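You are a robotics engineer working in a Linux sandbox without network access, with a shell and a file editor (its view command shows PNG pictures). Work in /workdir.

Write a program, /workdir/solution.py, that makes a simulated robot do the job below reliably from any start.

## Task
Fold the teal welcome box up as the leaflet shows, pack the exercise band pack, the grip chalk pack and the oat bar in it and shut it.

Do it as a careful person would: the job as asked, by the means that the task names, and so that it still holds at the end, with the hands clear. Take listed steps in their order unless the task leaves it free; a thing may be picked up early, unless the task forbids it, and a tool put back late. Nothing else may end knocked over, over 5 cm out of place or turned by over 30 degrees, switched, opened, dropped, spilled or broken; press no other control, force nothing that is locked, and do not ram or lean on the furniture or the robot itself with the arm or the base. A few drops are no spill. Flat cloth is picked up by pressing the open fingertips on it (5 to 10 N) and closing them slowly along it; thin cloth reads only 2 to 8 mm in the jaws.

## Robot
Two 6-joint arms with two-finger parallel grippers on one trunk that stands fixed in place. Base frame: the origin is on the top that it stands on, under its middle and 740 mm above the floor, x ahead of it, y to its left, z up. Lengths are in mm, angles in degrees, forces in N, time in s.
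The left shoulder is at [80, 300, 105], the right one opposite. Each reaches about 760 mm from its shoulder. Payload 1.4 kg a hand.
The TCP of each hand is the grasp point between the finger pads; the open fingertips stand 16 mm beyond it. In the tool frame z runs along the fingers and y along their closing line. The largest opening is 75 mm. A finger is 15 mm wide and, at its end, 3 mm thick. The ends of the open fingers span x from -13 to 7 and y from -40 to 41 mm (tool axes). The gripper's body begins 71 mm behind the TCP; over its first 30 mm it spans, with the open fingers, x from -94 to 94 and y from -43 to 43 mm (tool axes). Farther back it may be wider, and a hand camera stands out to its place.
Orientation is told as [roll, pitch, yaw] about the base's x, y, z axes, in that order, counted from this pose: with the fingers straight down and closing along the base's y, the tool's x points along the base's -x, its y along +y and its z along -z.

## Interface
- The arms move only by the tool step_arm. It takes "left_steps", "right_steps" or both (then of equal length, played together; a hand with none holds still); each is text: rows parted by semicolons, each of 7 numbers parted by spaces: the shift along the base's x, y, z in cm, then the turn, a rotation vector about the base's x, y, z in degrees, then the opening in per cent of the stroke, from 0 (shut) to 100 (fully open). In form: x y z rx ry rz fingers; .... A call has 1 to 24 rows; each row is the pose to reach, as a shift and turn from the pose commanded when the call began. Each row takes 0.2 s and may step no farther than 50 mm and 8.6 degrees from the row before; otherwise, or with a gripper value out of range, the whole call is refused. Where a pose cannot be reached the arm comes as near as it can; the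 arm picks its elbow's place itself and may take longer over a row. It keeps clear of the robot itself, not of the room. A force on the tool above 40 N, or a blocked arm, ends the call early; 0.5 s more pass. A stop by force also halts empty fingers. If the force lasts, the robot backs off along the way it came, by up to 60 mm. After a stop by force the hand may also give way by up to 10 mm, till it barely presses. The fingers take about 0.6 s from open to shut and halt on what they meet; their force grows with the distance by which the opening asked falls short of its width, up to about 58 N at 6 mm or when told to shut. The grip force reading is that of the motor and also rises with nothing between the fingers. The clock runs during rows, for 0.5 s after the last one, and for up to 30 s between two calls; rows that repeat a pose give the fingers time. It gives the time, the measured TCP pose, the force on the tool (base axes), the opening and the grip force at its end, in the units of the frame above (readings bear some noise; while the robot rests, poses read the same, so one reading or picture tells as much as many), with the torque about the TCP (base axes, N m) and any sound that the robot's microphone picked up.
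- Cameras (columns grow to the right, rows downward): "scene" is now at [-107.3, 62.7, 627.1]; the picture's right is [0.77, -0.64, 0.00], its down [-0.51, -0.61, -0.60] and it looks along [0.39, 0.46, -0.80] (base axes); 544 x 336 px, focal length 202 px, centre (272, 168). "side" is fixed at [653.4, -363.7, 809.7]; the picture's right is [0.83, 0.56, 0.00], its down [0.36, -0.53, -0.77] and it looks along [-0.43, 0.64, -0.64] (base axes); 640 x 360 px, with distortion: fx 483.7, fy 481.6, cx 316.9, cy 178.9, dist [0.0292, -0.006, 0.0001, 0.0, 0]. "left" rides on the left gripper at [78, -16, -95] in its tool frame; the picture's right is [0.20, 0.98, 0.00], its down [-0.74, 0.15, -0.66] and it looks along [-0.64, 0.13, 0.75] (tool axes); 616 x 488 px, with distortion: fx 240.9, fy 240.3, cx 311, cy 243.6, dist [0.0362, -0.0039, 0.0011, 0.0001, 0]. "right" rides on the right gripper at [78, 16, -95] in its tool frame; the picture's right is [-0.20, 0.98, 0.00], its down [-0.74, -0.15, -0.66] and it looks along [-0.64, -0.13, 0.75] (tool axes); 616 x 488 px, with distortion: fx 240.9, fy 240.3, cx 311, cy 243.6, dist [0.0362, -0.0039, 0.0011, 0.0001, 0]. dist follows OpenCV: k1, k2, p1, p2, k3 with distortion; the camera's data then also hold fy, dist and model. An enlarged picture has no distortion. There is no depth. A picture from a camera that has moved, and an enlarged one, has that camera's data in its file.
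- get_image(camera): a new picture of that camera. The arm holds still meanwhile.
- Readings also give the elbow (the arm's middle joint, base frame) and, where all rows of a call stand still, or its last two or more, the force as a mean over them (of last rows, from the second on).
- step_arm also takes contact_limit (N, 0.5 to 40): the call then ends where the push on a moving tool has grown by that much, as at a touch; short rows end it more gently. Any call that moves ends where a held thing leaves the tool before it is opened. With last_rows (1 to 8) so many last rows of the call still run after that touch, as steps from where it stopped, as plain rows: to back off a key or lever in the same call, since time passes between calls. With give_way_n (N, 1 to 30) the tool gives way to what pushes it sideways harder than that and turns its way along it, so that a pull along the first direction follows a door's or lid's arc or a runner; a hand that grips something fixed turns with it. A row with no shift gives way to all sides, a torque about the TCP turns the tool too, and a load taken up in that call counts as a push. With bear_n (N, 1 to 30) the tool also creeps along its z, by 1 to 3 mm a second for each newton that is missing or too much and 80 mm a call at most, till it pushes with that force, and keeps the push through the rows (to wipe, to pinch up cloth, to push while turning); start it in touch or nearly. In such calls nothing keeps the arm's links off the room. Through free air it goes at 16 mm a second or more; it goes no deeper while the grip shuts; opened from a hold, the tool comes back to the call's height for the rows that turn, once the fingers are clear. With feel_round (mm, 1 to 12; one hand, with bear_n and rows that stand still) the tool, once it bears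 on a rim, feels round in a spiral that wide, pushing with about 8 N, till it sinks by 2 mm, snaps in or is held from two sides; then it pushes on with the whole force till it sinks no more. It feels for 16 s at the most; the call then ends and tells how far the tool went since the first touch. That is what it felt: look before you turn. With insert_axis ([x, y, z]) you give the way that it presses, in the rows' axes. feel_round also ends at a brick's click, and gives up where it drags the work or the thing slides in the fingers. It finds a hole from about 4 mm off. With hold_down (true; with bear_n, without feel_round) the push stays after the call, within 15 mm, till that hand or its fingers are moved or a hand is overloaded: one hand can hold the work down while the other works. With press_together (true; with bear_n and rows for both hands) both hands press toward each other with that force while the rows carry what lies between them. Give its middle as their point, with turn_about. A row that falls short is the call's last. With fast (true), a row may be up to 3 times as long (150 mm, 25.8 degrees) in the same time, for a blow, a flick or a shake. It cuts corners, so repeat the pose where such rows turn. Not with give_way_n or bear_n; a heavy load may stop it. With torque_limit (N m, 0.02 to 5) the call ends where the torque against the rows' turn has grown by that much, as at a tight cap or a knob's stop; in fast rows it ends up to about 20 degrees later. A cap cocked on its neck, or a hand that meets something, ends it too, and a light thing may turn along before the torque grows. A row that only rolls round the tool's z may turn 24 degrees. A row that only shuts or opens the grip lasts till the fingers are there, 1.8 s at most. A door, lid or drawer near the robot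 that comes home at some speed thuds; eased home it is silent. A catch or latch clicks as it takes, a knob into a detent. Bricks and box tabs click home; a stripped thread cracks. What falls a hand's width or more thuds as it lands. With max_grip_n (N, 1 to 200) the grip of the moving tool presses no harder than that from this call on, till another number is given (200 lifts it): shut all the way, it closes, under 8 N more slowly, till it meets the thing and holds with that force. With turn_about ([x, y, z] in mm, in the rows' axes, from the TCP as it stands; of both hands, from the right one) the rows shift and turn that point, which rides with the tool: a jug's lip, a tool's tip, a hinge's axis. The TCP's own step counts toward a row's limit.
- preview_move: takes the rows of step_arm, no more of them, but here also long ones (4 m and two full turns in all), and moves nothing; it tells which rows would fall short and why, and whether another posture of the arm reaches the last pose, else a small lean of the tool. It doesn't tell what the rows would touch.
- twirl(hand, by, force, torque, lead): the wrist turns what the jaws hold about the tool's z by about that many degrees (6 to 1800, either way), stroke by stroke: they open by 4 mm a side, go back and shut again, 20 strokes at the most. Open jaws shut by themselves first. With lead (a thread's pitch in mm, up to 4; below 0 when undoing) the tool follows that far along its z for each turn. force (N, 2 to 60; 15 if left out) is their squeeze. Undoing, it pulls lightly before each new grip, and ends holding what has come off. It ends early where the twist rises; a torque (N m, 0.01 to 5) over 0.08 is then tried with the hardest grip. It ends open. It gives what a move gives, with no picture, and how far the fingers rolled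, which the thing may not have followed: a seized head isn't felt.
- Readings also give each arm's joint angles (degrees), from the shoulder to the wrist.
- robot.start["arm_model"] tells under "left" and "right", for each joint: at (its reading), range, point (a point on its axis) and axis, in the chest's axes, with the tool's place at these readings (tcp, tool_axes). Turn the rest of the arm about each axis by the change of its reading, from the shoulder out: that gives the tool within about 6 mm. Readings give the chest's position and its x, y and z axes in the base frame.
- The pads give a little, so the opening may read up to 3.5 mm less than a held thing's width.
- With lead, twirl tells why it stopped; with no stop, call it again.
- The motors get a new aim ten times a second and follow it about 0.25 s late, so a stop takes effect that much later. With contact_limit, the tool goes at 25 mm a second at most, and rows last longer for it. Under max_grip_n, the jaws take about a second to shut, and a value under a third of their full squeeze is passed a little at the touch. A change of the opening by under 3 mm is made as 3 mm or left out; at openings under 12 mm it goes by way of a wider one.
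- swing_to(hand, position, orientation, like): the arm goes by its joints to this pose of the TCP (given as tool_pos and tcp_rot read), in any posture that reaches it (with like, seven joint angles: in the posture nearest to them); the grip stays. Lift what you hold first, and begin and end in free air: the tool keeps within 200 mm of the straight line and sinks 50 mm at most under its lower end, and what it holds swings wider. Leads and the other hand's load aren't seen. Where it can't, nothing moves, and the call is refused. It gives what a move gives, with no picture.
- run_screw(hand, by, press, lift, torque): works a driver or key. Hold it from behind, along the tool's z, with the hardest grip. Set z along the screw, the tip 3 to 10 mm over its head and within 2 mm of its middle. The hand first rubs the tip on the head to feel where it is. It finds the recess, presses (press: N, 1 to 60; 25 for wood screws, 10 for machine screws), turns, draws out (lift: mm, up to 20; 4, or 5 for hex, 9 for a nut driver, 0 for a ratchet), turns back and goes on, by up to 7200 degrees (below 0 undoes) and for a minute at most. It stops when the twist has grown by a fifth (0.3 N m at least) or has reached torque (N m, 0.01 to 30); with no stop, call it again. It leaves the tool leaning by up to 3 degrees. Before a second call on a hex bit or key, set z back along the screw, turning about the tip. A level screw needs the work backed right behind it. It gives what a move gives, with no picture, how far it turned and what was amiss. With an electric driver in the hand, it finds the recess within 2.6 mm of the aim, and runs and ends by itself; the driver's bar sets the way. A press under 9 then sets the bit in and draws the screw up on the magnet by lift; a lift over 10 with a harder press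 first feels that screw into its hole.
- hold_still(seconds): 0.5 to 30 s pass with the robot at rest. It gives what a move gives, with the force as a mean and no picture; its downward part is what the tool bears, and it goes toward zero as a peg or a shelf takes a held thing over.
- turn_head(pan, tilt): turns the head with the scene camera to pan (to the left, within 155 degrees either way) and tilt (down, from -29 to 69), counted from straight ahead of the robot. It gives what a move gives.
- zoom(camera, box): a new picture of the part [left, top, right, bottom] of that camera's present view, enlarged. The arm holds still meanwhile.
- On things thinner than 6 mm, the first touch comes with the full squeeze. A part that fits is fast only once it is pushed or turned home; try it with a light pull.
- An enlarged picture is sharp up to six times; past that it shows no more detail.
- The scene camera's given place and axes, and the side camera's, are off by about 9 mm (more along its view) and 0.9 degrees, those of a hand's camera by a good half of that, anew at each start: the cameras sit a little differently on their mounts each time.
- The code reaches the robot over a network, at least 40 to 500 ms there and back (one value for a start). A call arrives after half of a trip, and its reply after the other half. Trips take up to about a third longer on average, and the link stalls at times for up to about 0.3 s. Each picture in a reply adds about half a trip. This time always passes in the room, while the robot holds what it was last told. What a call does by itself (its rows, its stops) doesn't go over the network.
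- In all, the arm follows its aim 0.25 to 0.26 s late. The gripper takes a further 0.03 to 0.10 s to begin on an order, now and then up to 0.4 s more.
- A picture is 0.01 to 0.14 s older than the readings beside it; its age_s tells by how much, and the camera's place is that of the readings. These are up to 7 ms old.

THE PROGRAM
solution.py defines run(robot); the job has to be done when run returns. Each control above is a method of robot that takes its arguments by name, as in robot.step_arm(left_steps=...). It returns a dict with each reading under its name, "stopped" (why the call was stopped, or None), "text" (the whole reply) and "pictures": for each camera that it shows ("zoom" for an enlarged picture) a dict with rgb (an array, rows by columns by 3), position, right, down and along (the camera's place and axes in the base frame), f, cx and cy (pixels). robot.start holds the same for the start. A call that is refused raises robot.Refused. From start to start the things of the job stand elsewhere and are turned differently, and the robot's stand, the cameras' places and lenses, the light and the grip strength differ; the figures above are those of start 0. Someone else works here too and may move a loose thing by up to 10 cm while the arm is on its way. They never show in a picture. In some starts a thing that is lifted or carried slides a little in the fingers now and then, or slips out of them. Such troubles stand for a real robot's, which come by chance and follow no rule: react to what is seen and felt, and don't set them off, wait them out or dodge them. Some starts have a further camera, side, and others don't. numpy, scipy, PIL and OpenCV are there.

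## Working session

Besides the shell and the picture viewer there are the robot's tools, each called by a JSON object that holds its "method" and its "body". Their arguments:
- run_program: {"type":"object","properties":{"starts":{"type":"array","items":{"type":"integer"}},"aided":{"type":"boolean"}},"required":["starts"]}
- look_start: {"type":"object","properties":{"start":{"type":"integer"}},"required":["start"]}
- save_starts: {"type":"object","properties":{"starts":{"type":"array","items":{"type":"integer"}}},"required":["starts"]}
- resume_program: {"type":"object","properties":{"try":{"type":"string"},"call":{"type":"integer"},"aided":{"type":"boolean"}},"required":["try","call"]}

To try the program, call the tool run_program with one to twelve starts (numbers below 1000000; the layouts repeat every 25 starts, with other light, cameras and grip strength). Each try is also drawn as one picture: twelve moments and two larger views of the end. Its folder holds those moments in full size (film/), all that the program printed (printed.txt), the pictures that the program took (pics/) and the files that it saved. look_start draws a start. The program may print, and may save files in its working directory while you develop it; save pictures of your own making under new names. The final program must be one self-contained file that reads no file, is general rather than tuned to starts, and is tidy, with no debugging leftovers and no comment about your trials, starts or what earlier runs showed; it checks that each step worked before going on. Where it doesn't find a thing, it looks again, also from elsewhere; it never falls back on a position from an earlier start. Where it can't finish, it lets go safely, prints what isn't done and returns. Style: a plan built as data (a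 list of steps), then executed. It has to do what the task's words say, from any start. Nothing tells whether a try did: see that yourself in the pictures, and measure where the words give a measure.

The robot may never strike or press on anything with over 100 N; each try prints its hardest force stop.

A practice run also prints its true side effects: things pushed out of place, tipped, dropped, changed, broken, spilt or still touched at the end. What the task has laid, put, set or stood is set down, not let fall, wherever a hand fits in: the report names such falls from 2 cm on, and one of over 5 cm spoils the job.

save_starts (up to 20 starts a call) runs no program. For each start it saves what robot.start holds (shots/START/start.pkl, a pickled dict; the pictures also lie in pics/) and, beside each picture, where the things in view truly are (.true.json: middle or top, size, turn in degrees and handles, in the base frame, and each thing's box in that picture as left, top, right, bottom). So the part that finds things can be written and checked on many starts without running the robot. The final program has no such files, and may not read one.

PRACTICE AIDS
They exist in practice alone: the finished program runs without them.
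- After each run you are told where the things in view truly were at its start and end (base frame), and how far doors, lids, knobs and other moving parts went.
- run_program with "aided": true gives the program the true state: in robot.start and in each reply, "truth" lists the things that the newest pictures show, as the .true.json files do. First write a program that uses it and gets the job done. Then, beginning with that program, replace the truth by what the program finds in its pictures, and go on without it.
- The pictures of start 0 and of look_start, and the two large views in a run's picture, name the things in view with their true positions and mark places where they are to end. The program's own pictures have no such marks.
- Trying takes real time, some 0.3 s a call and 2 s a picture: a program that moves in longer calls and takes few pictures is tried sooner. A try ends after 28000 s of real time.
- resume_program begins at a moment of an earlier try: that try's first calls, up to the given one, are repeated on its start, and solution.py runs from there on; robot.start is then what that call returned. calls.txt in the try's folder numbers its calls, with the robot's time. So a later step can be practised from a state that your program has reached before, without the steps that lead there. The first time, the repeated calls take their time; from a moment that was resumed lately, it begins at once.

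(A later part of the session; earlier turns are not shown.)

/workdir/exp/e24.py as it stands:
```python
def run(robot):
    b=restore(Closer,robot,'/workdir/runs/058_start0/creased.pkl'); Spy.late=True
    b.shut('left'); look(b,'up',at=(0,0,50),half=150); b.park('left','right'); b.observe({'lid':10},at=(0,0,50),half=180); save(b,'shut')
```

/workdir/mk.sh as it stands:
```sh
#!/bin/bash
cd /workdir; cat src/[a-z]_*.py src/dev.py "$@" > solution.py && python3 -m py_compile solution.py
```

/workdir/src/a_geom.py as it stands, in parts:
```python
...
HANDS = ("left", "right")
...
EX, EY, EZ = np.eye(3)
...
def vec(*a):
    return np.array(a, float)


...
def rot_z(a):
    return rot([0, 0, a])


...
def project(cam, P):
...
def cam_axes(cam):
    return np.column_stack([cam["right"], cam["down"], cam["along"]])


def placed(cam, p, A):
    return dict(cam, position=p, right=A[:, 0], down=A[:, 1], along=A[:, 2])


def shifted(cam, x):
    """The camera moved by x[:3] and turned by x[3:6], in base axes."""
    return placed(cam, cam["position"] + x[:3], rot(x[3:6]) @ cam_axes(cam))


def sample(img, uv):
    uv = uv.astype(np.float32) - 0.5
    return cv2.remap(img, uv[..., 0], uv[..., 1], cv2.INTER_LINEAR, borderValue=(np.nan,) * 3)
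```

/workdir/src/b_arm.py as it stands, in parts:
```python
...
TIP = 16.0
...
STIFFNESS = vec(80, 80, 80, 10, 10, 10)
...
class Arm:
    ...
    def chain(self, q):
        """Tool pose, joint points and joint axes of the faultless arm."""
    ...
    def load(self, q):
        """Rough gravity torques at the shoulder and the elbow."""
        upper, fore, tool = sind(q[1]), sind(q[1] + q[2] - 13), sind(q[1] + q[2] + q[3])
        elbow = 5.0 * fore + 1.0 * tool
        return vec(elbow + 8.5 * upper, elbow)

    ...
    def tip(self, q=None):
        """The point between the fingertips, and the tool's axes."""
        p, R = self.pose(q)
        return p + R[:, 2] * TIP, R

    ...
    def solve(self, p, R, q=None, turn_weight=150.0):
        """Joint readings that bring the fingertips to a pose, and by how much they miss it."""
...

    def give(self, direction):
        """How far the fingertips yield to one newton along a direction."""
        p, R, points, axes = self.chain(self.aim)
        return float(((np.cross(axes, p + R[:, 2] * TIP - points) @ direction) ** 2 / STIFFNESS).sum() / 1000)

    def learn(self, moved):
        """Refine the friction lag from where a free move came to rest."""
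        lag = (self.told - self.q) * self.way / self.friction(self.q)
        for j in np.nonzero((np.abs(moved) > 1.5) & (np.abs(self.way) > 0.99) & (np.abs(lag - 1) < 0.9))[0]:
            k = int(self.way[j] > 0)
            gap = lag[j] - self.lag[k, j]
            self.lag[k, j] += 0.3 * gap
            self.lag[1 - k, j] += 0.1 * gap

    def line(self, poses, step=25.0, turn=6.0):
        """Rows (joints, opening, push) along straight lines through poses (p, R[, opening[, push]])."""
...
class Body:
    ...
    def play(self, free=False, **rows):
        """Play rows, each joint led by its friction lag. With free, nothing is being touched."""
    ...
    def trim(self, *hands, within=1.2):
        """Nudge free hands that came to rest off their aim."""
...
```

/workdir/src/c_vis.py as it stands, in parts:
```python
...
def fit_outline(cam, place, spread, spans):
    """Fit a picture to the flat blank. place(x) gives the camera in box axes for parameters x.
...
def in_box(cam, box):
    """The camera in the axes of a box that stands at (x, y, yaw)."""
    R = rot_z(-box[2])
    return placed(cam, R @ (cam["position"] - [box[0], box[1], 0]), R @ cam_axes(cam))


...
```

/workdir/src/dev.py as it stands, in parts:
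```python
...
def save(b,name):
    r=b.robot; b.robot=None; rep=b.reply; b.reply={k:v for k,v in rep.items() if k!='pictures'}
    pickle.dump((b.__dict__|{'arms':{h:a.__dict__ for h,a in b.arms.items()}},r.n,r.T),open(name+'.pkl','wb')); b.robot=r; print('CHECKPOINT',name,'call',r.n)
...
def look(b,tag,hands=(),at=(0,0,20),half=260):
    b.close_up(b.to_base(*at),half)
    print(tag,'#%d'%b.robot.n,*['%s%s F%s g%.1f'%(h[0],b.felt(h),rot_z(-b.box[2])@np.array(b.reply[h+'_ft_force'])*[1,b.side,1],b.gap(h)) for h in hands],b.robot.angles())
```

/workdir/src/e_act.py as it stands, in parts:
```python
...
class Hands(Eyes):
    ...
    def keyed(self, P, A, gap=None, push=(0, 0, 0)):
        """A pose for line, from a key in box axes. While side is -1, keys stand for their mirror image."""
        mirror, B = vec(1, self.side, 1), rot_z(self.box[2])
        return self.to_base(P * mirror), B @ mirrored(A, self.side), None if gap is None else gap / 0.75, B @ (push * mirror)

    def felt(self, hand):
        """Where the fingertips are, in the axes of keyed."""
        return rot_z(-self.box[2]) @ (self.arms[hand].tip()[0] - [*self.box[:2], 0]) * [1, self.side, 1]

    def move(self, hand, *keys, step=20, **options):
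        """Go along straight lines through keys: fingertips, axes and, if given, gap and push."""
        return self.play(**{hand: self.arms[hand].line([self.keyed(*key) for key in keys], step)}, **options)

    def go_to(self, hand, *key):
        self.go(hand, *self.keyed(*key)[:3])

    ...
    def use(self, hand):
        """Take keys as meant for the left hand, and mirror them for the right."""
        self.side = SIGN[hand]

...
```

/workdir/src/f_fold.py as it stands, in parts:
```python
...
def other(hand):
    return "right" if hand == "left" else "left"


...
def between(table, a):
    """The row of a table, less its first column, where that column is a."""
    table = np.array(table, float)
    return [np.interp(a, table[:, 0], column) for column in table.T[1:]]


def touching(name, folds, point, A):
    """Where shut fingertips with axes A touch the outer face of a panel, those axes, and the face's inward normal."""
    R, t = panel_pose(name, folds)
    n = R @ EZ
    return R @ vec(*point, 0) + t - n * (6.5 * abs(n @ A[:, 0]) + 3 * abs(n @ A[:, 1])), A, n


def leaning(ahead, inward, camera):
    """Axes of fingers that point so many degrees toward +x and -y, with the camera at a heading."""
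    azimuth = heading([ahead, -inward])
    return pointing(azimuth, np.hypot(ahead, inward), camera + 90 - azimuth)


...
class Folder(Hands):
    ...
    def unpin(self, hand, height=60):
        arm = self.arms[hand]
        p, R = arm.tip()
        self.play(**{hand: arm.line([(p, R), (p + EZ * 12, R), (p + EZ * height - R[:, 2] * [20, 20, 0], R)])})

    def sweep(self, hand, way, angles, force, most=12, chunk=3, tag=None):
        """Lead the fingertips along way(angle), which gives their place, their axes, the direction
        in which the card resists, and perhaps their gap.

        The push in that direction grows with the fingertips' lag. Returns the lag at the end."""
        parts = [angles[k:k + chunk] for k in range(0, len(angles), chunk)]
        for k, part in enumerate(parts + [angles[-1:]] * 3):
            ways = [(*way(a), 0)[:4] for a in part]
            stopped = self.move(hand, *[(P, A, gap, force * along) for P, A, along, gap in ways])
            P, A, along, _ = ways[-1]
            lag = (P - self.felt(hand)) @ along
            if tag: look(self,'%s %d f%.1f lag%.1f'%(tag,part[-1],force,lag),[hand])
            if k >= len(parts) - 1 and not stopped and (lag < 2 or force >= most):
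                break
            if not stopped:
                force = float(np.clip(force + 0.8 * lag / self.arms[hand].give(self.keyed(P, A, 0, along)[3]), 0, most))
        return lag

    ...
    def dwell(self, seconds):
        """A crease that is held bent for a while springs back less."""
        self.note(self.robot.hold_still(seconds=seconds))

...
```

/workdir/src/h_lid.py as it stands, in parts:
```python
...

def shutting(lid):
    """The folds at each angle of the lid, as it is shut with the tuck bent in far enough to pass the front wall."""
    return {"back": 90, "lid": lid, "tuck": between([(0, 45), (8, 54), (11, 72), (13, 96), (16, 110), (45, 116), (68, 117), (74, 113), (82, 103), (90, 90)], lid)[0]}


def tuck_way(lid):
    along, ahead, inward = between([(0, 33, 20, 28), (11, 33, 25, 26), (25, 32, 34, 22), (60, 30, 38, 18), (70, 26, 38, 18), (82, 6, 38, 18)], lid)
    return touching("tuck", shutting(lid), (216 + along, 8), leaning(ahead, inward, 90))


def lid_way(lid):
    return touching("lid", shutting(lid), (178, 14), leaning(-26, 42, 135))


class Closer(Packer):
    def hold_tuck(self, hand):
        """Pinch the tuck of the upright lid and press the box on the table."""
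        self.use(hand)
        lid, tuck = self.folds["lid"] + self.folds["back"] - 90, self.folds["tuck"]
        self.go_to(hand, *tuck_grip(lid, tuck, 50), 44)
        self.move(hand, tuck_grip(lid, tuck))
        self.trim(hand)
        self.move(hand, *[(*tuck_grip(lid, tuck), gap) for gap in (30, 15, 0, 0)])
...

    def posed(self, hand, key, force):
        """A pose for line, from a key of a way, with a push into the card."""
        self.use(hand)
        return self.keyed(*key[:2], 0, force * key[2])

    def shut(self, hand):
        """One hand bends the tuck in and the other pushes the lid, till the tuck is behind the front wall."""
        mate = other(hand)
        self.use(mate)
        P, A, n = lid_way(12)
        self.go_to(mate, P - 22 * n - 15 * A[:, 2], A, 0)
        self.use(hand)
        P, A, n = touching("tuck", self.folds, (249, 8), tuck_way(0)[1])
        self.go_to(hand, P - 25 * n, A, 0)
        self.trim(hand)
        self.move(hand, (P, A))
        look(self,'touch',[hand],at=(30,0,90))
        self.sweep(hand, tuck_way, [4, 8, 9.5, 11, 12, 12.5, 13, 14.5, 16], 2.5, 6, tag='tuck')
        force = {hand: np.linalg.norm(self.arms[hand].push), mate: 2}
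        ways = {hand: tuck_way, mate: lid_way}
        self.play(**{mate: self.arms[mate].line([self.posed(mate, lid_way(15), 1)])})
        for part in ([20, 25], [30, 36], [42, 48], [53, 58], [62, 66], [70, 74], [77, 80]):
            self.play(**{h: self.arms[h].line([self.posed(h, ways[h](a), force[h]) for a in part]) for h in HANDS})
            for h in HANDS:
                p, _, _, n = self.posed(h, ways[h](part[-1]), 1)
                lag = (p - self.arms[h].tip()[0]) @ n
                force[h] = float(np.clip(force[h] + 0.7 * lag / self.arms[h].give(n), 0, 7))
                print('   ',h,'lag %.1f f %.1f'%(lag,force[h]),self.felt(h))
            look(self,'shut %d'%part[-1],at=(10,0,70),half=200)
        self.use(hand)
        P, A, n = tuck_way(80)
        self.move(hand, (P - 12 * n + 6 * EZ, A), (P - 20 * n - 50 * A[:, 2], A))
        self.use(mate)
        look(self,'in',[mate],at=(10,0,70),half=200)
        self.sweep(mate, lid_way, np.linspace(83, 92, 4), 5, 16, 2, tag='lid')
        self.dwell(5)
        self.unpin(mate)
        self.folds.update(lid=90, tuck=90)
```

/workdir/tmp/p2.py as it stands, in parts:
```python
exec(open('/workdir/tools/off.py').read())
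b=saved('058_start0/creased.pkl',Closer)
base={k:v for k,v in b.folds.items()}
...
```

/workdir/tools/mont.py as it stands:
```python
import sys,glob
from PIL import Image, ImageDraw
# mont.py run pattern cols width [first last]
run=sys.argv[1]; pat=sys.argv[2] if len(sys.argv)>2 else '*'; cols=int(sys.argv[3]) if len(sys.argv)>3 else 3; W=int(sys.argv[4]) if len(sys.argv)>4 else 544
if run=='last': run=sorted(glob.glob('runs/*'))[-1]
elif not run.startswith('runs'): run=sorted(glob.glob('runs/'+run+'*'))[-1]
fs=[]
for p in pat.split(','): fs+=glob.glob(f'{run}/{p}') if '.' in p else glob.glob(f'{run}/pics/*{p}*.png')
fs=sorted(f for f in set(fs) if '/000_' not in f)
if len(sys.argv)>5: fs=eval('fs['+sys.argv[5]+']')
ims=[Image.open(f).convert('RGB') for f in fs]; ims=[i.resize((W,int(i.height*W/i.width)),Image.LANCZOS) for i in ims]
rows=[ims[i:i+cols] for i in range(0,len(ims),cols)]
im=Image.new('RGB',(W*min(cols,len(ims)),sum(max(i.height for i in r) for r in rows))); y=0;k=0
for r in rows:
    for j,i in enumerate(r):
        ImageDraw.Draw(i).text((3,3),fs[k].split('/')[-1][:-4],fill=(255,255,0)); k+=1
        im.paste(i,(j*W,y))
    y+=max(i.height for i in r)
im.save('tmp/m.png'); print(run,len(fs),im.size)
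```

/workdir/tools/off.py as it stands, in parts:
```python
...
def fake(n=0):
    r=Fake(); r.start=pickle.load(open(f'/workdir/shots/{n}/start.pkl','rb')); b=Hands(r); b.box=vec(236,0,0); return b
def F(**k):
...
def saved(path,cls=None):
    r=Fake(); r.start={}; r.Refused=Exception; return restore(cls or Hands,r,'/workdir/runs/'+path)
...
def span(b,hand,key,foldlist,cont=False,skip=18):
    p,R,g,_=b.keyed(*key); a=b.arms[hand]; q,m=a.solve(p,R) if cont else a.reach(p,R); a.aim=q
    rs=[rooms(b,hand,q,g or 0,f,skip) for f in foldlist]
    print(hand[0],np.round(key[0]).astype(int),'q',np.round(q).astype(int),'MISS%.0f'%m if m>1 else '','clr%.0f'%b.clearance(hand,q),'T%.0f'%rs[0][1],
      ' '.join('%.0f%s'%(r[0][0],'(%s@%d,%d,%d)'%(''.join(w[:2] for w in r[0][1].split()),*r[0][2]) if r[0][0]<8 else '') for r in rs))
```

```bash
cd /workdir && sed -n 140,304p src/c_vis.py; cat exp/e15.py exp/e16.py exp/e17.py exp/e22.py exp/e23.py; ls tmp | head -50
```

```text
    return np.split(parts if chosen is None else parts[chosen], 3, axis=1)


RIM_PANEL = np.array([name for name, rim in RIMS.items() for _ in rim])


def seen_rims(cam, folds, balls):
    """Which rim points show as an edge of the teal, with no ball of the arms before them."""
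    poses, origin = {name: panel_pose(name, folds) for name in PANELS}, cam["position"]
    P, N, T = rim_points(folds)
    rays = (P - origin) / np.linalg.norm(P - origin, axis=1)[:, None]
    out = np.cross(rays, T)
    slant = (out * N).sum(1)
    out *= (np.sign(slant) / np.linalg.norm(out, axis=1))[:, None]
    near, face = first_card(origin, P - N * 1.0, poses)
    seen = face & (np.abs(near - 1) < 0.002) & first_card(origin, P - out * 3, poses)[1]
    for step in (0.9, 1.8):
        seen &= ~first_card(origin, P + out * step, poses)[1]
    for *middle, radius in balls:
        d = vec(*middle) - origin
        along = rays @ d
        seen &= (d @ d - along ** 2 > (radius + 4) ** 2) | (along > np.linalg.norm(P - origin, axis=1) + radius)
    return np.nonzero(seen)[0]


def teal_maps(rgb):
    """How teal each pixel is, whether it counts as card, and its brightness."""
    r, g, b = cv2.split(cv2.GaussianBlur(rgb.astype(np.float32), (0, 0), 0.7))
    total, teal = r + g + b + 12, (g + b) / 2 - r
    card = (2 * teal / total > 0.27) & ((b - g) / total < 0.2) & ((g - b) / total < 0.13)
    return teal, card.astype(np.float32), total / 3


def find_edges(maps, cam, P, N, T, span):
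    """For outline points P with normals N and tangents T, the nearest place across the outline where the card ends."""
    teal, card, light = maps
    uv = project(cam, P)
    t = project(cam, P + T * 0.5) - uv
    n = np.column_stack([t[:, 1], -t[:, 0]])
    n /= np.linalg.norm(n, axis=1)[:, None] + 1e-9
    n *= np.sign(((project(cam, P + N * 0.5) - uv) * n).sum(1))[:, None]
    d = P - cam["position"]
    ok = (d @ cam["along"] > 0.45 * np.linalg.norm(d, axis=1)) & (uv > 2).all(1) & (uv < vec(*teal.shape[::-1]) - 2).all(1)
    s = np.arange(-span - 3, span + 3.1, 0.5)
    grid = np.where(ok[:, None, None], uv[:, None] + n[:, None] * s[None, :, None], 0)
    T, C, L = sample(teal, grid), sample(card, grid) > 0.5, sample(light, grid)
    hit = np.zeros(C.shape, bool)
    hit[:, 6:-7] = C[:, 6:-7] & ~C[:, 7:-6] & C[:, 2:-11] & ~C[:, 10:-3]
    nearest = np.where(hit, np.abs(s), 1e3).argmin(1)
    ok &= hit.any(1)
    off = np.zeros(len(P))
    for i in np.nonzero(ok)[0]:
        j = nearest[i]
        a = T[i, j - 6:j + 8]
        half = (a[:4].mean() + a[-4:].min()) / 2
        k = np.argmax(a < half)
        hidden = a[-4:].min() > -3 and L[i, j + 6] < 0.8 * L[i, j - 5]
        if np.isnan(a).any() or hidden or k == 0:
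            ok[i] = False
        else:
            off[i] = s[j - 7 + k] + 0.5 * (a[k - 1] - half) / (a[k - 1] - a[k])
    return ok, uv + n * off[:, None], n


def fit_outline(cam, place, spread, spans):
    """Fit a picture to the flat blank. place(x) gives the camera in box axes for parameters x.

    Returns x, its information matrix, and the count of outline points that agree."""
    maps, x, spread = teal_maps(cam["rgb"]), np.zeros(len(spread)), np.asarray(spread, float)
    for span in spans:
        ok, found, n = find_edges(maps, place(x), FLAT_POINTS, FLAT_NORMALS, np.cross(EZ, FLAT_NORMALS), span)

        def miss(x):
            return ((project(place(x), FLAT_POINTS[ok]) - found[ok]) * n[ok]).sum(1)

        scale = max(0.5, span / 5)
        for _ in range(4):
            r = miss(x)
            jac = np.column_stack([(miss(x + d) - r) / 0.01 for d in np.eye(len(x)) * 0.01])
            w = 1 / (1 + (r / scale) ** 2) / scale ** 2 / (4 if span > 6 else 1)
            info = jac.T @ (jac * w[:, None])
            x = x - np.linalg.solve(info + np.diag(spread ** -2), jac.T @ (w * r) + x / spread ** 2)
    return x, info, int((np.abs(miss(x)) < 1).sum())


def fit_box(cam, box, folds, spread, balls, spans):
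    """Fit the box's place and the angles of the creases named in spread to a picture.

    Returns the place, the angles, their standard errors, and for each panel the rim points that agree and that should show."""
    maps, names = teal_maps(cam["rgb"]), list(spread)[1:]
    spread = np.r_[spread["box"], [spread[n] for n in names]]
    x = np.zeros(len(spread))

    def state(x):
        return in_box(cam, box + x[:3]), {**folds, **{n: folds.get(n, 0) + v for n, v in zip(names, x[3:])}}

    for span in spans:
        view, bent = state(x)
        R = rot_z(-box[2] - x[2])
        seen = seen_rims(view, bent, np.column_stack([(balls[:, :3] - [*(box + x[:3])[:2], 0]) @ R.T, balls[:, 3]]))
        ok, found, n = find_edges(maps, view, *rim_points(bent, seen), span)

        def miss(x):
            view, bent = state(x)
            return ((project(view, rim_points(bent, seen[ok])[0]) - found[ok]) * n[ok]).sum(1)

        scale = max(0.7, span / 5)
        jac = np.column_stack([(miss(x + d) - miss(x)) / 0.01 for d in np.eye(len(x)) * 0.01])
        for _ in range(4):
            r = miss(x)
            w = 1 / (1 + (r / scale) ** 2) / scale ** 2 / 4
            info = jac.T @ (jac * w[:, None]) + np.diag(spread ** -2.0)
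            x = x - np.linalg.solve(info, jac.T @ (w * r) + x / spread ** 2)
    agree = RIM_PANEL[seen[ok][np.abs(miss(x)) < 1.5]]
    errors = dict(zip(["x", "y", "yaw"] + names, np.sqrt(np.diag(np.linalg.inv(info)))))
    return box + x[:3], state(x)[1], errors, {name: ((agree == name).sum(), (RIM_PANEL[seen] == name).sum()) for name in PANELS}


def in_box(cam, box):
    """The camera in the axes of a box that stands at (x, y, yaw)."""
    R = rot_z(-box[2])
    return placed(cam, R @ (cam["position"] - [box[0], box[1], 0]), R @ cam_axes(cam))


def search_blank(cam):
    """Rough (x, y, yaw) of the flat blank: the turn and shift that best cover the teal on the table."""
    cell, x0, y0, n = 4.0, -200.0, -400.0, (190, 290)
    X, Y = np.meshgrid(x0 + cell * np.arange(n[0]), y0 + cell * np.arange(n[1]), indexing="ij")
    uv = project(cam, np.dstack([X, Y, X * 0 + 3]))
    teal, card, light = (np.nan_to_num(sample(m, uv)) for m in teal_maps(cam["rgb"]))
    evidence = (card - (teal < -0.12 * light)).astype(np.float32)
    half = np.array([p for line in HALF_OUTLINE[:6] for p in line], float)
    shape = np.vstack([half, half[::-1] * [1, -1]])
    best, r = (0, None), 76
    padded = np.pad(evidence, r)
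    for yaw in range(-180, 180, 3):
        model = np.zeros((2 * r + 1, 2 * r + 1), np.float32)
        cv2.fillPoly(model, [np.round((shape @ rot_z(yaw)[:2, :2].T)[:, ::-1] / cell + r).astype(np.int32)], 1)
        score = cv2.matchTemplate(padded, 2 * model - cv2.dilate(model, np.ones((9, 9))), cv2.TM_CCORR) / model.sum()
        i, j = np.unravel_index(score.argmax(), score.shape)
        if score[i, j] > best[0]:
            best = (score[i, j], vec(x0 + cell * i, y0 + cell * j, yaw))
    return best[1] if best[0] > 0.45 else None


def find_tip(cam, p, R, side):
    """The pixel of the apex of one open finger, seen against something lighter."""
    red = cv2.GaussianBlur(cam["rgb"][..., 0].astype(np.float32), (0, 0), 0.6)
    origin = project(cam, p + R @ [0, 39 * side, TIP])
    d = unit(origin - project(cam, p + R @ [0, 40 * side, -4])) * cam["f"] / 135
    across = vec(-d[1], d[0])
    A, B = np.meshgrid(np.arange(-26, 22, 0.1), np.arange(-22, 22, 0.1), indexing="ij")
    patch = np.nan_to_num(sample(red, origin + A[..., None] * d + B[..., None] * across))
    back, finger = np.median(patch[200:]), np.percentile(patch[:60], 8)
    dark = cv2.morphologyEx((patch < (finger + back) / 2).astype(np.uint8), cv2.MORPH_OPEN, np.ones((9, 9)))
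    labels = cv2.connectedComponents(dark)[1]
    root = labels[:5][labels[:5] > 0]
    if not len(root) or back < 1.4 * finger:
        return None
    blob = labels == np.bincount(root).argmax()
    i = np.nonzero(blob.any(1))[0].max()
    if not 70 < i < 440 or blob[i - 20].sum() > 100:
        return None
    return origin + A[i, 0] * d + (B[0, 0] + 0.1 * np.nonzero(blob[i - 20:i - 5])[1].mean()) * across

def run(robot):
    b=Folder(Spy(robot)); L=b.arms['left']; A=b.arms['right']
    b.play(free=True,left=L.line([(vec(240,420,110),rot_z(30)@DOWN)]),right=A.line([(vec(250,-330,85),rot_z(60)@DOWN)]))
    b.lay_out()
    for h in HANDS:
        b.play(**{h:b.arms[h].line([(*b.arms[h].tip(),100)]*3)}); print(b.see_tips(h))
    for h in HANDS:
        b.survey(h,7); b.park(h)
    b.lay_out()
    print(b.box,b.head_err,L.err,A.err,len(b.views),sep='\n'); f=b.adjust(); print(f.cost,len(f.fun))
    save(b,'cal')
def run(robot):
    b=restore(Folder,robot,'/workdir/runs/039_start0/cal.pkl'); L=b.arms['left']; A=b.arms['right']
    b.pin('right',5,10,180,45,180,20); look(b,'pin',['right'])
    b.lift_front(); look(b,'rest',['right'])
    b.bend_wall('front','left')
    k,n=b.wall_way('front',135); p=b.felt('left')
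    b.move('left',(p,*k[1:5],vec(4,0,-6)))
    b.unpin('right')
    b.move('left',(p,*k[1:5],vec(4,0,-11))); look(b,'hold',['left'])
    b.lift_lid(); look(b,'rest',['left'])
    b.bend_wall('back','right'); b.dwell(25); look(b,'held',HANDS)
    b.let_up('back','right'); b.let_up('front','left'); b.park(*HANDS)
    b.observe({'front':8,'back':8,'lid':8,'tuck':5}); save(b,'walls')
def run(robot):
    b=restore(Folder,robot,'/workdir/runs/041_start0/s2.pkl')
    for h in HANDS:
        b.side=-SIGN[h]; b.pin(other(h),0,30,-90,28,-90,18); b.side=SIGN[h]
        for w in ('back','front'):
            b.fold_ear(w,h); b.observe({'front':4,'back':4,'%s %s ear'%(h,w):15})
        b.park(h); b.unpin(other(h)); b.park(other(h)); b.observe({'front':4,'back':4,h+' front ear':8,h+' back ear':8}); save(b,'ears'+h)
def items(b): return ' '.join('%s%s %s y%d t%d'%(n[:5],'' if n in b.robot.fresh else '?',np.array(t['centre']),t['yaw'],t['tilt']) for n,t in b.robot.T.items() if n in PACKS)
def run(robot):
    b=restore(Packer,robot,'/workdir/runs/051_start0/side2.pkl'); floor=3
    for n in PACKS:
        r=b.pick(n); print('picked',r,items(b))
        b.observe()
        print(b.stow(n,floor)); floor+=PACKS[n][0][2]
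    b.park('left'); b.observe({'lid':3,'tuck':3}); print(items(b)); save(b,'packed')
def run(robot):
    b=restore(Closer,robot,'/workdir/runs/057_start0/packed.pkl'); Spy.late=True
    b.face(b.to_base(30,0,80))
    b.hold_tuck('right'); b.fold_wing('left'); b.park('left'); b.release('right',44,50); b.park('right')
    b.observe({'lid':4,'tuck':4,'left wing':12},at=(30,0,90))
    b.hold_tuck('left'); b.fold_wing('right'); b.park('right'); save(b,'wings'); b.crease_tuck('left'); b.park('left')
    b.observe({'lid':5,'tuck':10,'left wing':8,'right wing':12},at=(30,0,90)); save(b,'creased')
    b.shut('left'); b.park('left','right'); b.observe({'lid':10},at=(0,0,50))
008_start17.pkl
008_start7.pkl
a.py
all_scene0.png
all_scene1.png
all_side0.png
all_side1.png
b.py
c.py
d.py
leaf.png
m.png
m1.png
p1.py
p2.py
p3.py
r.png
t1.py
t2.py
t3.py
```

```bash
cd /workdir && python3 - <<'E'
import re
s=open('src/b_arm.py').read()
old=s[s.index('    def give(self, direction):'):s.index('    def learn(self')]
new='''    def give(self):
        """The matrix of how far the fingertips yield to one newton."""
        p, R, points, axes = self.chain(self.aim)
        levers = np.cross(axes, p + R[:, 2] * TIP - points)
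        return levers.T @ (levers / STIFFNESS[:, None]) / 1000

'''
s=s.replace(old,new); open('src/b_arm.py','w').write(s)
s=open('src/f_fold.py').read()
s=s.replace('''                force = float(np.clip(force + 0.8 * lag / self.arms[hand].give(self.keyed(P, A, 0, along)[3]), 0, most))''','''                along = self.keyed(P, A, 0, along)[3]
                force = float(np.clip(force + 0.8 * lag / (along @ self.arms[hand].give() @ along), 0, most))''')
open('src/f_fold.py','w').write(s)
s=open('src/h_lid.py').read()
old=s[s.index('def shutting(lid):'):s.index('class Closer')]
new='''def shutting(lid):
    """The folds at each angle of the lid, as it is shut with the tuck bent in far enough to pass the front wall."""
    return {"back": 90, "lid": lid, "tuck": between([(0, 45), (8, 54), (11, 72), (13, 96), (16, 110), (30, 118), (60, 121), (90, 91)], lid)[0]}


def tuck_way(lid):
    along, ahead, inward = between([(0, 42, 20, 28), (11, 41, 25, 26), (16, 37, 28, 25), (25, 35, 34, 22), (60, 35, 38, 18)], lid)
    return touching("tuck", shutting(lid), (216 + along, 0), leaning(ahead, inward, 90))


def lid_way(lid, along=22):
    return touching("lid", shutting(lid), (112 + along, 0), leaning(-26, 42, 135))


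'''
s=s.replace(old,new)
old=s[s.index('    def posed(self'):]
new='''    def shut(self, hand):
        """One hand bends the tuck in and draws it down behind the front wall.
        The other pushes back near the lid's crease, so that the box stays."""
        mate, arm = other(hand), self.arms[hand]
        self.use(mate)
        P, A, n = lid_way(12)
        self.go_to(mate, P - 22 * n - 15 * A[:, 2], A, 0)
        self.trim(mate)
        self.use(hand)
        P, A, n = touching("tuck", self.folds, (258, 0), tuck_way(0)[1])
        self.go_to(hand, P - 25 * n, A, 0)
        self.trim(hand)
        self.move(hand, (P, A))
        look(self,'touch',[hand],at=(30,0,90))
        self.sweep(hand, tuck_way, [4, 8, 9.5, 11, 12, 12.5, 13, 14.5, 16], 2.5, 5, tag='tuck')
        force = vec(np.linalg.norm(arm.push), 0.5)
        for part in ([16, 17], [21, 26], [31, 36], [41, 46], [50, 54], [57, 60], [63, 66], [68, 70], [70, 70]):
            rows = {hand: [], mate: []}
            for a in part:
                self.use(mate)
                P, A, n = lid_way(a)
                rows[mate].append(self.keyed(P, A, 0, n * between([(16, 1.5), (36, 4.5), (50, 7), (70, 10)], a)[0]))
                self.use(hand)
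                P, A, n = tuck_way(a)
                rows[hand].append(self.keyed(P, A, 0, force[0] * n + force[1] * np.cross(EY, n)))
            self.play(**{h: self.arms[h].line(rows[h]) for h in HANDS})
            axes = np.array([n, np.cross(EY, n)]) @ rot_z(-self.box[2])
            lag = axes @ (rows[hand][-1][0] - arm.tip()[0])
            force = np.clip(force + 0.6 * np.linalg.solve(axes @ arm.give() @ axes.T, lag), [2, -1.5], [7, 3])
            print('   lag',lag,'f',force,self.felt(hand),self.felt(mate))
            look(self,'shut %d'%part[-1],at=(10,0,70),half=200)
        P = self.felt(hand)
        self.move(hand, (P, A), (P - 3 * n + 10 * EZ, A), (P - 15 * n - 50 * A[:, 2], A), step=8)
        self.use(mate)
        look(self,'in',[mate],at=(10,0,70),half=200)
        for a, f in ((78, 12), (85, 14), (90, 16)):
            P, A, n = lid_way(a)
            self.move(mate, (P, A, 0, f * n))
            look(self,'lid',[mate],at=(10,0,70),half=200)
        self.dwell(5)
        self.unpin(mate)
        self.folds.update(lid=90, tuck=90)
'''
s=s.replace(old,new); open('src/h_lid.py','w').write(s)
E
cat > tmp/t1.py <<'E'
exec(open('/workdir/tools/off.py').read())
b=saved('058_start0/creased.pkl',Closer); print(b.box,b.folds)
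base=dict(b.folds)
first=True
for a in (12,16,26,36,46,54,60,66,70):
    f={**base,**shutting(a)}
    b.use('right'); P,A,n=lid_way(a); span(b,'right',(P,A,0),[f,{**f,'lid':a-8}],cont=not first)
    b.use('left'); P,A,n=tuck_way(a); span(b,'left',(P,A,0),[f],cont=not first); first=False
    print('   t',np.cross(EY,n),n)
E
python3 tmp/t1.py
```

```text
[280.5 -14.2  -2.5] {'front': np.float64(88.48666418675397), 'back': np.float64(90.68905648104182), 'lid': np.float64(0.48850719251040803), 'tuck': np.float64(45.186369929090375), 'left back ear': np.float64(93.5563179410193), 'left front ear': np.float64(94.73870436526484), 'right back ear': np.float64(95.0), 'right front ear': np.float64(94.1404433519659), 'left wall': 90, 'left top': 85, 'left inner': 95, 'right wall': 90, 'right top': 85, 'right inner': 95, 'left wing': np.float64(99.90418908887978), 'right wing': np.float64(93.8697322249389)}
r [57  0 83] q [ 28  35  76  68  42 -16]  clr135 T91 10 4(li@7,6,-22)
l [ -8   0 162] q [ 61  -1 101  47  98 -33]  clr59 T174 17
   t [-1.   0.  -0.1] [ 0.1  0.  -1. ]
r [55  0 83] q [ 28  35  76  67  42 -16]  clr57 T91 11 6(li@7,6,-22)
l [ -7   0 141] q [ 62  -1 106  41 101 -33]  clr56 T153 19
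   t [-0.8  0.  -0.6] [ 0.6  0.  -0.8]
r [51  0 82] q [ 28  34  78  66  42 -16]  clr52 T91 13 8(li@7,6,-22)
l [-17   0 128] q [ 68  -2 111  37 111 -31]  clr57 T139 19
   t [-0.6  0.  -0.8] [ 0.8  0.  -0.6]
r [46  0 81] q [ 29  33  80  65  42 -15]  clr53 T89 15 10
l [-26   0 114] q [ 70  -1 114  35 113 -29]  clr56 T125 17
   t [-0.4  0.  -0.9] [ 0.9  0.  -0.4]
r [43  0 79] q [ 29  32  81  64  42 -15]  clr53 T88 16 12
l [-34   0  99] q [ 72   0 117  32 116 -27]  clr56 T110 14
   t [-0.2  0.  -1. ] [ 1.   0.  -0.2]
r [40  0 77] q [ 29  32  83  63  42 -15]  clr54 T86 16 12
l [-38   0  86] q [ 74   1 119  30 118 -26]  clr56 T97 12
   t [-0.1  0.  -1. ] [ 1.   0.  -0.1]
r [38  0 76] q [ 29  31  83  62  42 -14]  clr54 T84 15 12
l [-40   0  77] q [ 74   2 120  28 119 -26]  clr56 T87 10
   t [ 0.  0. -1.] [1. 0. 0.]
r [36  0 74] q [ 30  31  84  62  42 -14]  clr54 T82 15 12
l [-45   0  67] q [ 75   2 122  27 120 -25]  clr60 T77 10
   t [ 0.  0. -1.] [1. 0. 0.]
r [35  0 73] q [ 30  31  85  61  42 -14]  clr59 T81 15 12
l [-47   0  60] q [ 76   3 123  25 120 -24]  clr62 T71 10
   t [ 0.  0. -1.] [1. 0. 0.]
```

```bash
cd /workdir && ./mk.sh exp/e24.py
```

```text
(no output)
```

{"method": "resume_program", "body": {"try": "runs/058_start0", "call": 529, "aided": true}}

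```text
start 0: the program ran to its end; ended at 887 s after 50 calls; force stops 0; side effects: none; picture: runs/060_start0/film.png
truly, at the start (base frame, mm): teal welcome box middle [217.0, 220.0, 2.0], turned 87.0 degrees; exercise band pack middle [54.0, 572.0, 17.0], turned 91.0 degrees; teal welcome box inside top [213.0, 220.0, 3.0], turned 87.0 degrees; grip chalk pack middle [143.0, 567.0, 17.0], turned 87.0 degrees; oat bar middle [228.0, 563.0, 16.0], turned 84.0 degrees; teal welcome box right front ear middle [304.0, 323.0, 2.0], turned to -0.0 degrees (shut 90.0, open 0.0); teal welcome box front wall middle [299.0, 215.0, 2.0], turned to 0.0 degrees (shut 90.0, open 0.0); teal welcome box right outer wall middle [223.0, 337.0, 2.0], turned to -0.0 degrees (shut 90.0, open 0.0); teal welcome box right wall top middle [225.0, 369.0, 2.0], turned to 0.0 degrees (shut 90.0, open 0.0); teal welcome box right inner wall middle [227.0, 401.0, 2.0], turned to 0.0 degrees (shut 90.0, open 0.0); teal welcome box left front ear middle [292.0, 106.0, 2.0], turned to -0.0 degrees (shut 90.0, open 0.0); teal welcome box right back ear middle [141.0, 333.0, 2.0], turned to 0.0 degrees (shut 90.0, open 0.0); teal welcome box left outer wall middle [210.0, 102.0, 2.0], turned to -0.0 degrees (shut 90.0, open 0.0); teal welcome box back wall middle [133.0, 225.0, 2.0], turned to -0.0 degrees (shut 90.0, open 0.0); teal welcome box left wall top middle [208.0, 70.0, 2.0], turned to 0.0 degrees (shut 90.0, open 0.0); teal welcome box left inner wall middle [206.0, 38.0, 2.0], turned to 0.0 degrees (shut 90.0, open 0.0)
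truly, at the end (base frame, mm): teal welcome box middle [284.0, -13.0, 2.0], turned -92.0 degrees; teal welcome box right wall top middle [281.0, -98.0, 60.0], turned to 87.2 degrees (shut 90.0, open 0.0); teal welcome box right outer wall middle [281.0, -101.0, 31.0], turned to 89.5 degrees (shut 90.0, open 0.0); teal welcome box right inner wall middle [281.0, -94.0, 31.0], turned to 92.1 degrees (shut 90.0, open 0.0); teal welcome box right lid wing middle [282.0, -89.0, 36.0], turned to 92.7 degrees (shut 90.0, open 0.0); welcome box board middle [148.0, 567.0, 4.0], turned 87.0 degrees; teal welcome box left front ear middle [256.0, 73.0, 30.0], turned to 89.5 degrees (shut 90.0, open 0.0); teal welcome box left wall top middle [287.0, 73.0, 60.0], turned to 87.5 degrees (shut 90.0, open 0.0); teal welcome box left outer wall middle [287.0, 76.0, 31.0], turned to 89.5 degrees (shut 90.0, open 0.0); teal welcome box left inner wall middle [287.0, 69.0, 31.0], turned to 91.8 degrees (shut 90.0, open 0.0); teal welcome box left lid wing middle [287.0, 61.0, 36.0], turned to 98.3 degrees (shut 90.0, open 0.0); teal welcome box lid middle [284.0, -13.0, 57.0], turned to 91.2 degrees (shut 90.0, open 0.0); teal welcome box tuck flap middle [233.0, -11.0, 29.0], turned to 88.3 degrees (shut 90.0, open 0.0); teal welcome box front wall middle [230.0, -11.0, 30.0], turned to 89.1 degrees (shut 90.0, open 0.0); teal welcome box back wall middle [337.0, -14.0, 31.0], turned to 91.3 degrees (shut 90.0, open 0.0); leaflet middle [-192.0, 213.0, 133.0], turned 92.0 degrees
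truly, parts that move: teal welcome box right front ear turns from 90 (shut) to 0 (open) degrees: -0 at the start, -0 to -0 on the way, -0 at the end; teal welcome box front wall turns from 90 (shut) to 0 (open) degrees: 0 at the start, 0 to 89.6 on the way, 89.1 at the end; teal welcome box right outer wall turns from 90 (shut) to 0 (open) degrees: -0 at the start, -0 to 89.5 on the way, 89.5 at the end; teal welcome box right wall top turns from 90 (shut) to 0 (open) degrees: 0 at the start, 0 to 87.2 on the way, 87.2 at the end; teal welcome box right inner wall turns from 90 (shut) to 0 (open) degrees: 0 at the start, 0 to 92.1 on the way, 92.1 at the end; teal welcome box left front ear turns from 90 (shut) to 0 (open) degrees: -0 at the start, -0 to 89.5 on the way, 89.5 at the end; teal welcome box right back ear turns from 90 (shut) to 0 (open) degrees: 0 at the start, 0 to 0 on the way, 0 at the end; teal welcome box left outer wall turns from 90 (shut) to 0 (open) degrees: -0 at the start, -0 to 89.5 on the way, 89.5 at the end
touch #539 l[ 24.1  -0.6 200.4] F[ 2.3 -2.3  3.7] g0.0 box 284,-12,2 y-2 t0 llw=98 rlw=93 tf=46
tuck 9 f2.5 lag-3.5 #541 l[ -2.7   1.7 177.1] F[ 2.1 -2.   4.1] g0.0 box 284,-12,2 y-2 t0 llw=98 l=10 rlw=93 tf=64
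tuck 12 f2.0 lag5.2 #543 l[ -5.2   0.8 163.3] F[ 0.9 -1.   4.1] g0.0 box 284,-12,2 y-2 t0 llw=98 l=11 rlw=93 tf=84
tuck 16 f3.2 lag3.1 #545 l[  1.    0.7 151.2] F[ 1.4 -1.2  5.2] g0.0 box 284,-12,2 y-2 t0 llw=98 l=9 rlw=93 tf=107
tuck 16 f4.3 lag1.9 #547 l[  2.7   0.8 150.9] F[ 0.7 -1.8  4.9] g0.0 box 284,-12,2 y-2 t0 llw=98 l=9 rlw=93 tf=108
   lag [ 0.8 10.8] f [4.2 1.5] [ -0.1   0.9 147.3] [48.9  3.4 87.1]
shut 17 #549 box 282,-12,2 y-2 t0 llw=98 l=10 rlw=93 tf=112
   lag [1.2 9.3] f [4.7 2.3] [-11.8   0.2 136.3] [44.8  2.7 84.3]
shut 26 #551 box 282,-12,2 y-2 t0 llw?=98 l=18 rlw=93 tf=116
   lag [ 1.4 -1.7] f [5.  2.2] [-28.1   0.6 113. ] [39.5  1.8 81. ]
shut 36 #553 box 284,-13,2 y-2 t0 llw?=98 l=37 rlw=93 tf=116
   lag [ 2. -8.] f [4.8 1.2] [-37.7   0.6  91.8] [35.4  1.8 77.8]
shut 46 #555 box 284,-13,2 y-2 t0 llw?=98 l=50 rlw=93 tf=116
   lag [ 1.3 -3.7] f [4.6 0.7] [-39.6  -1.5  82.7] [34.5  1.7 76.7]
shut 54 #557 box 284,-13,2 y-2 t0 llw?=98 l=52 rlw=93 tf=116
   lag [0.7 0.7] f [4.9 0.9] [-40.5  -1.6  77.2] [33.4  1.6 75.3]
shut 60 #559 box 284,-13,2 y-2 t0 llw?=98 l=56 rlw=93 tf=116
   lag [-2.6  0.2] f [4.2 0.6] [-42.1  -1.9  67.1] [32.3  1.  72.4]
shut 66 #561 box 284,-13,2 y-2 t0 llw?=98 l=62 rlw=93 tf=116
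   lag [-4.5  1.3] f [3.2 0.2] [-43.   -1.9  61.5] [32.1  1.  71.1]
shut 70 #563 box 284,-13,2 y-2 t0 llw?=98 l=65 rlw=93 tf=116
   lag [-4.1  0.7] f [ 2.2 -0.3] [-43.4  -2.2  60.9] [31.7  0.8 70.8]
shut 70 #565 box 284,-13,2 y-2 t0 llw?=98 l=65 rlw=93 tf=116
in #567 r[31.6 -0.7 69.9] F[ 5.5 -0.5  6.2] g0.0 box 284,-13,2 y-2 t0 llw=98 l=67 rlw=93 tf=104
lid #569 r[30.7 -0.3 65.7] F[ 4.  -1.   6.4] g0.0 box 284,-13,2 y-2 t0 llw=98 l=78 rlw=93 tf=100
lid #571 r[27.6  1.7 59.2] F[ 3.4 -1.6  9.2] g0.0 box 284,-13,2 y-2 t0 llw=98 l=91 rlw=93 tf=88
lid #573 r[28.   1.8 58.3] F[ 3.  -1.2 12.4] g0.0 box 284,-13,2 y-2 t0 llw=98 l=91 rlw=93 tf=88
up #576 box 284,-13,2 y-2 t0 llw=98 l=91 rlw=93 tf=88
  seen #579 [280.6 -15.1  -2.4] l=93(0.3,42/62) | box 284,-13,2 y-2 t0 llw=98 l=91 rlw=93 tf?=88
CHECKPOINT shut call 579
```

```bash
cd /workdir && cp -r src old/src_060 && python3 tools/mont.py last zoom 3 600 -6:
```

```text
runs/060_start0 6 (1800, 740)
```

View /workdir/tmp/m.png

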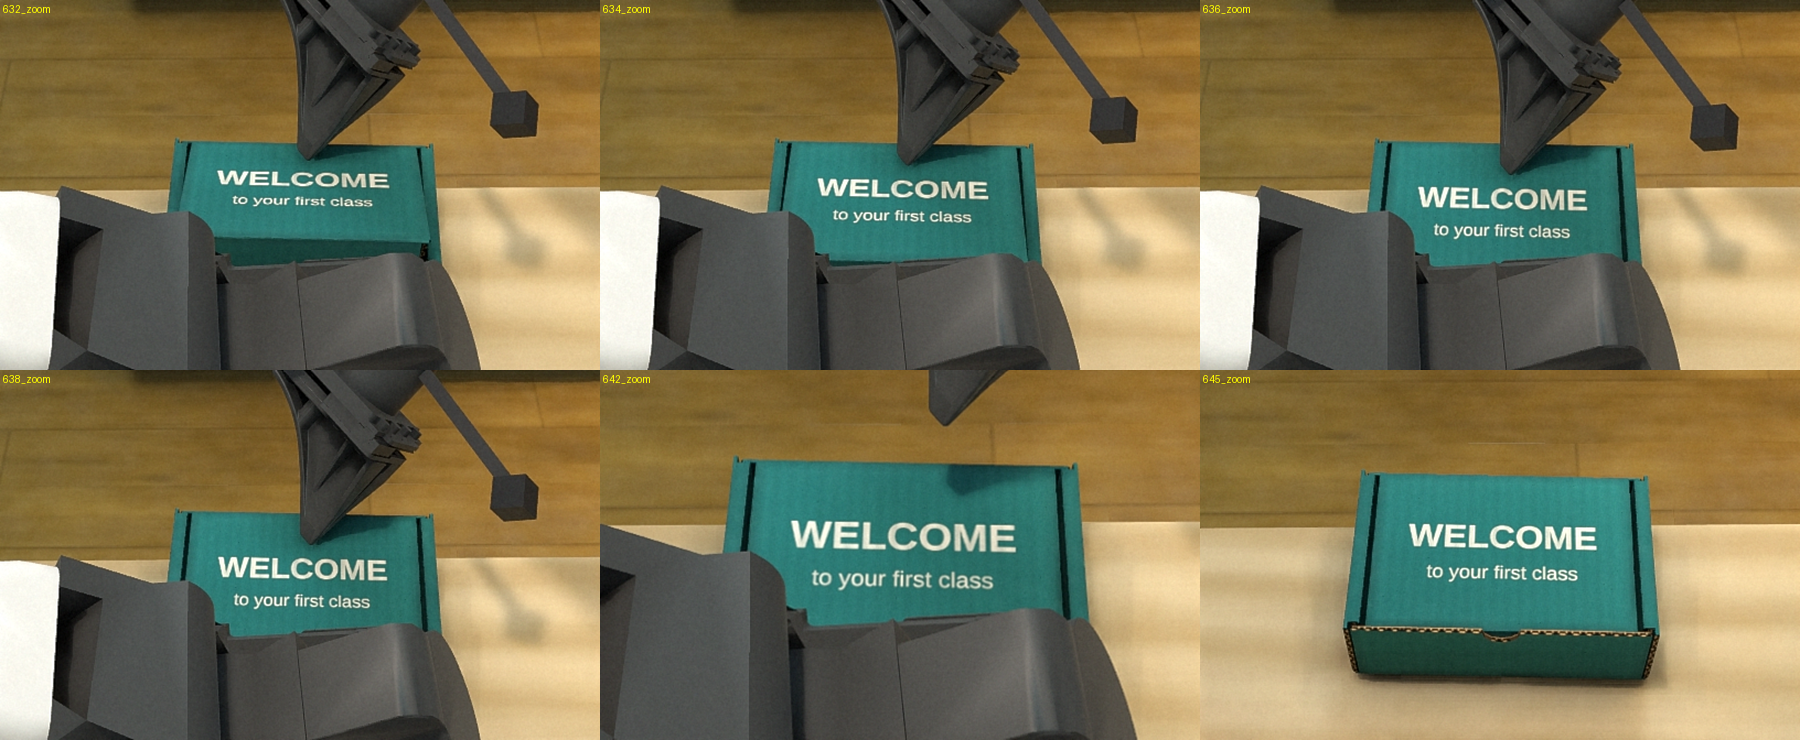

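```bash
cd /workdir && cat > tmp/t1.py <<'E'
exec(open('/workdir/tools/off.py').read())
ims=[]
for n in list(range(0,40,2)):
    st=pickle.load(open(f'shots/{n}/start.pkl','rb')); cam=st['pictures']['scene']
    T=json.load(open(glob.glob(f'shots/{n}/**/*scene.true.json',recursive=True)[0]))
    T=T if isinstance(T,list) else T.get('things',T)
    t=[t for t in T if t['name']=='teal welcome box'][0]
    box=vec(*t['centre'][:2],t['yaw']+90)
    s=in_box(cam,box); x,info,ag=fit_outline(cam,lambda x:shifted(s,x),(10,10,10,1,1,1),(12,8,6,4,3,3))
    c=shifted(s,x); R=rot_z(box[2]); c=placed(c,R@c['position']+[*box[:2],0],R@cam_axes(c))
    X,Y=np.meshgrid(np.arange(420,-40,-2.),np.arange(700,-250,-2.),indexing='ij')
    v=np.nan_to_num(sample(cam['rgb'].astype(np.float32),project(c,np.dstack([X,Y,X*0])))).astype(np.uint8).copy()
    for xx in (335,): v[int((420-xx)/2),::6]=(255,0,0)
    cv2.putText(v,f'{n} {ag} {np.round(st["chest position"])}',(5,220),0,0.5,(255,255,0),1); ims.append(v)
Image.fromarray(np.vstack([np.hstack(ims[i:i+4]) for i in range(0,20,4)])).save('tmp/m.png')
E
python3 tmp/t1.py
```

```text
(no output)
```

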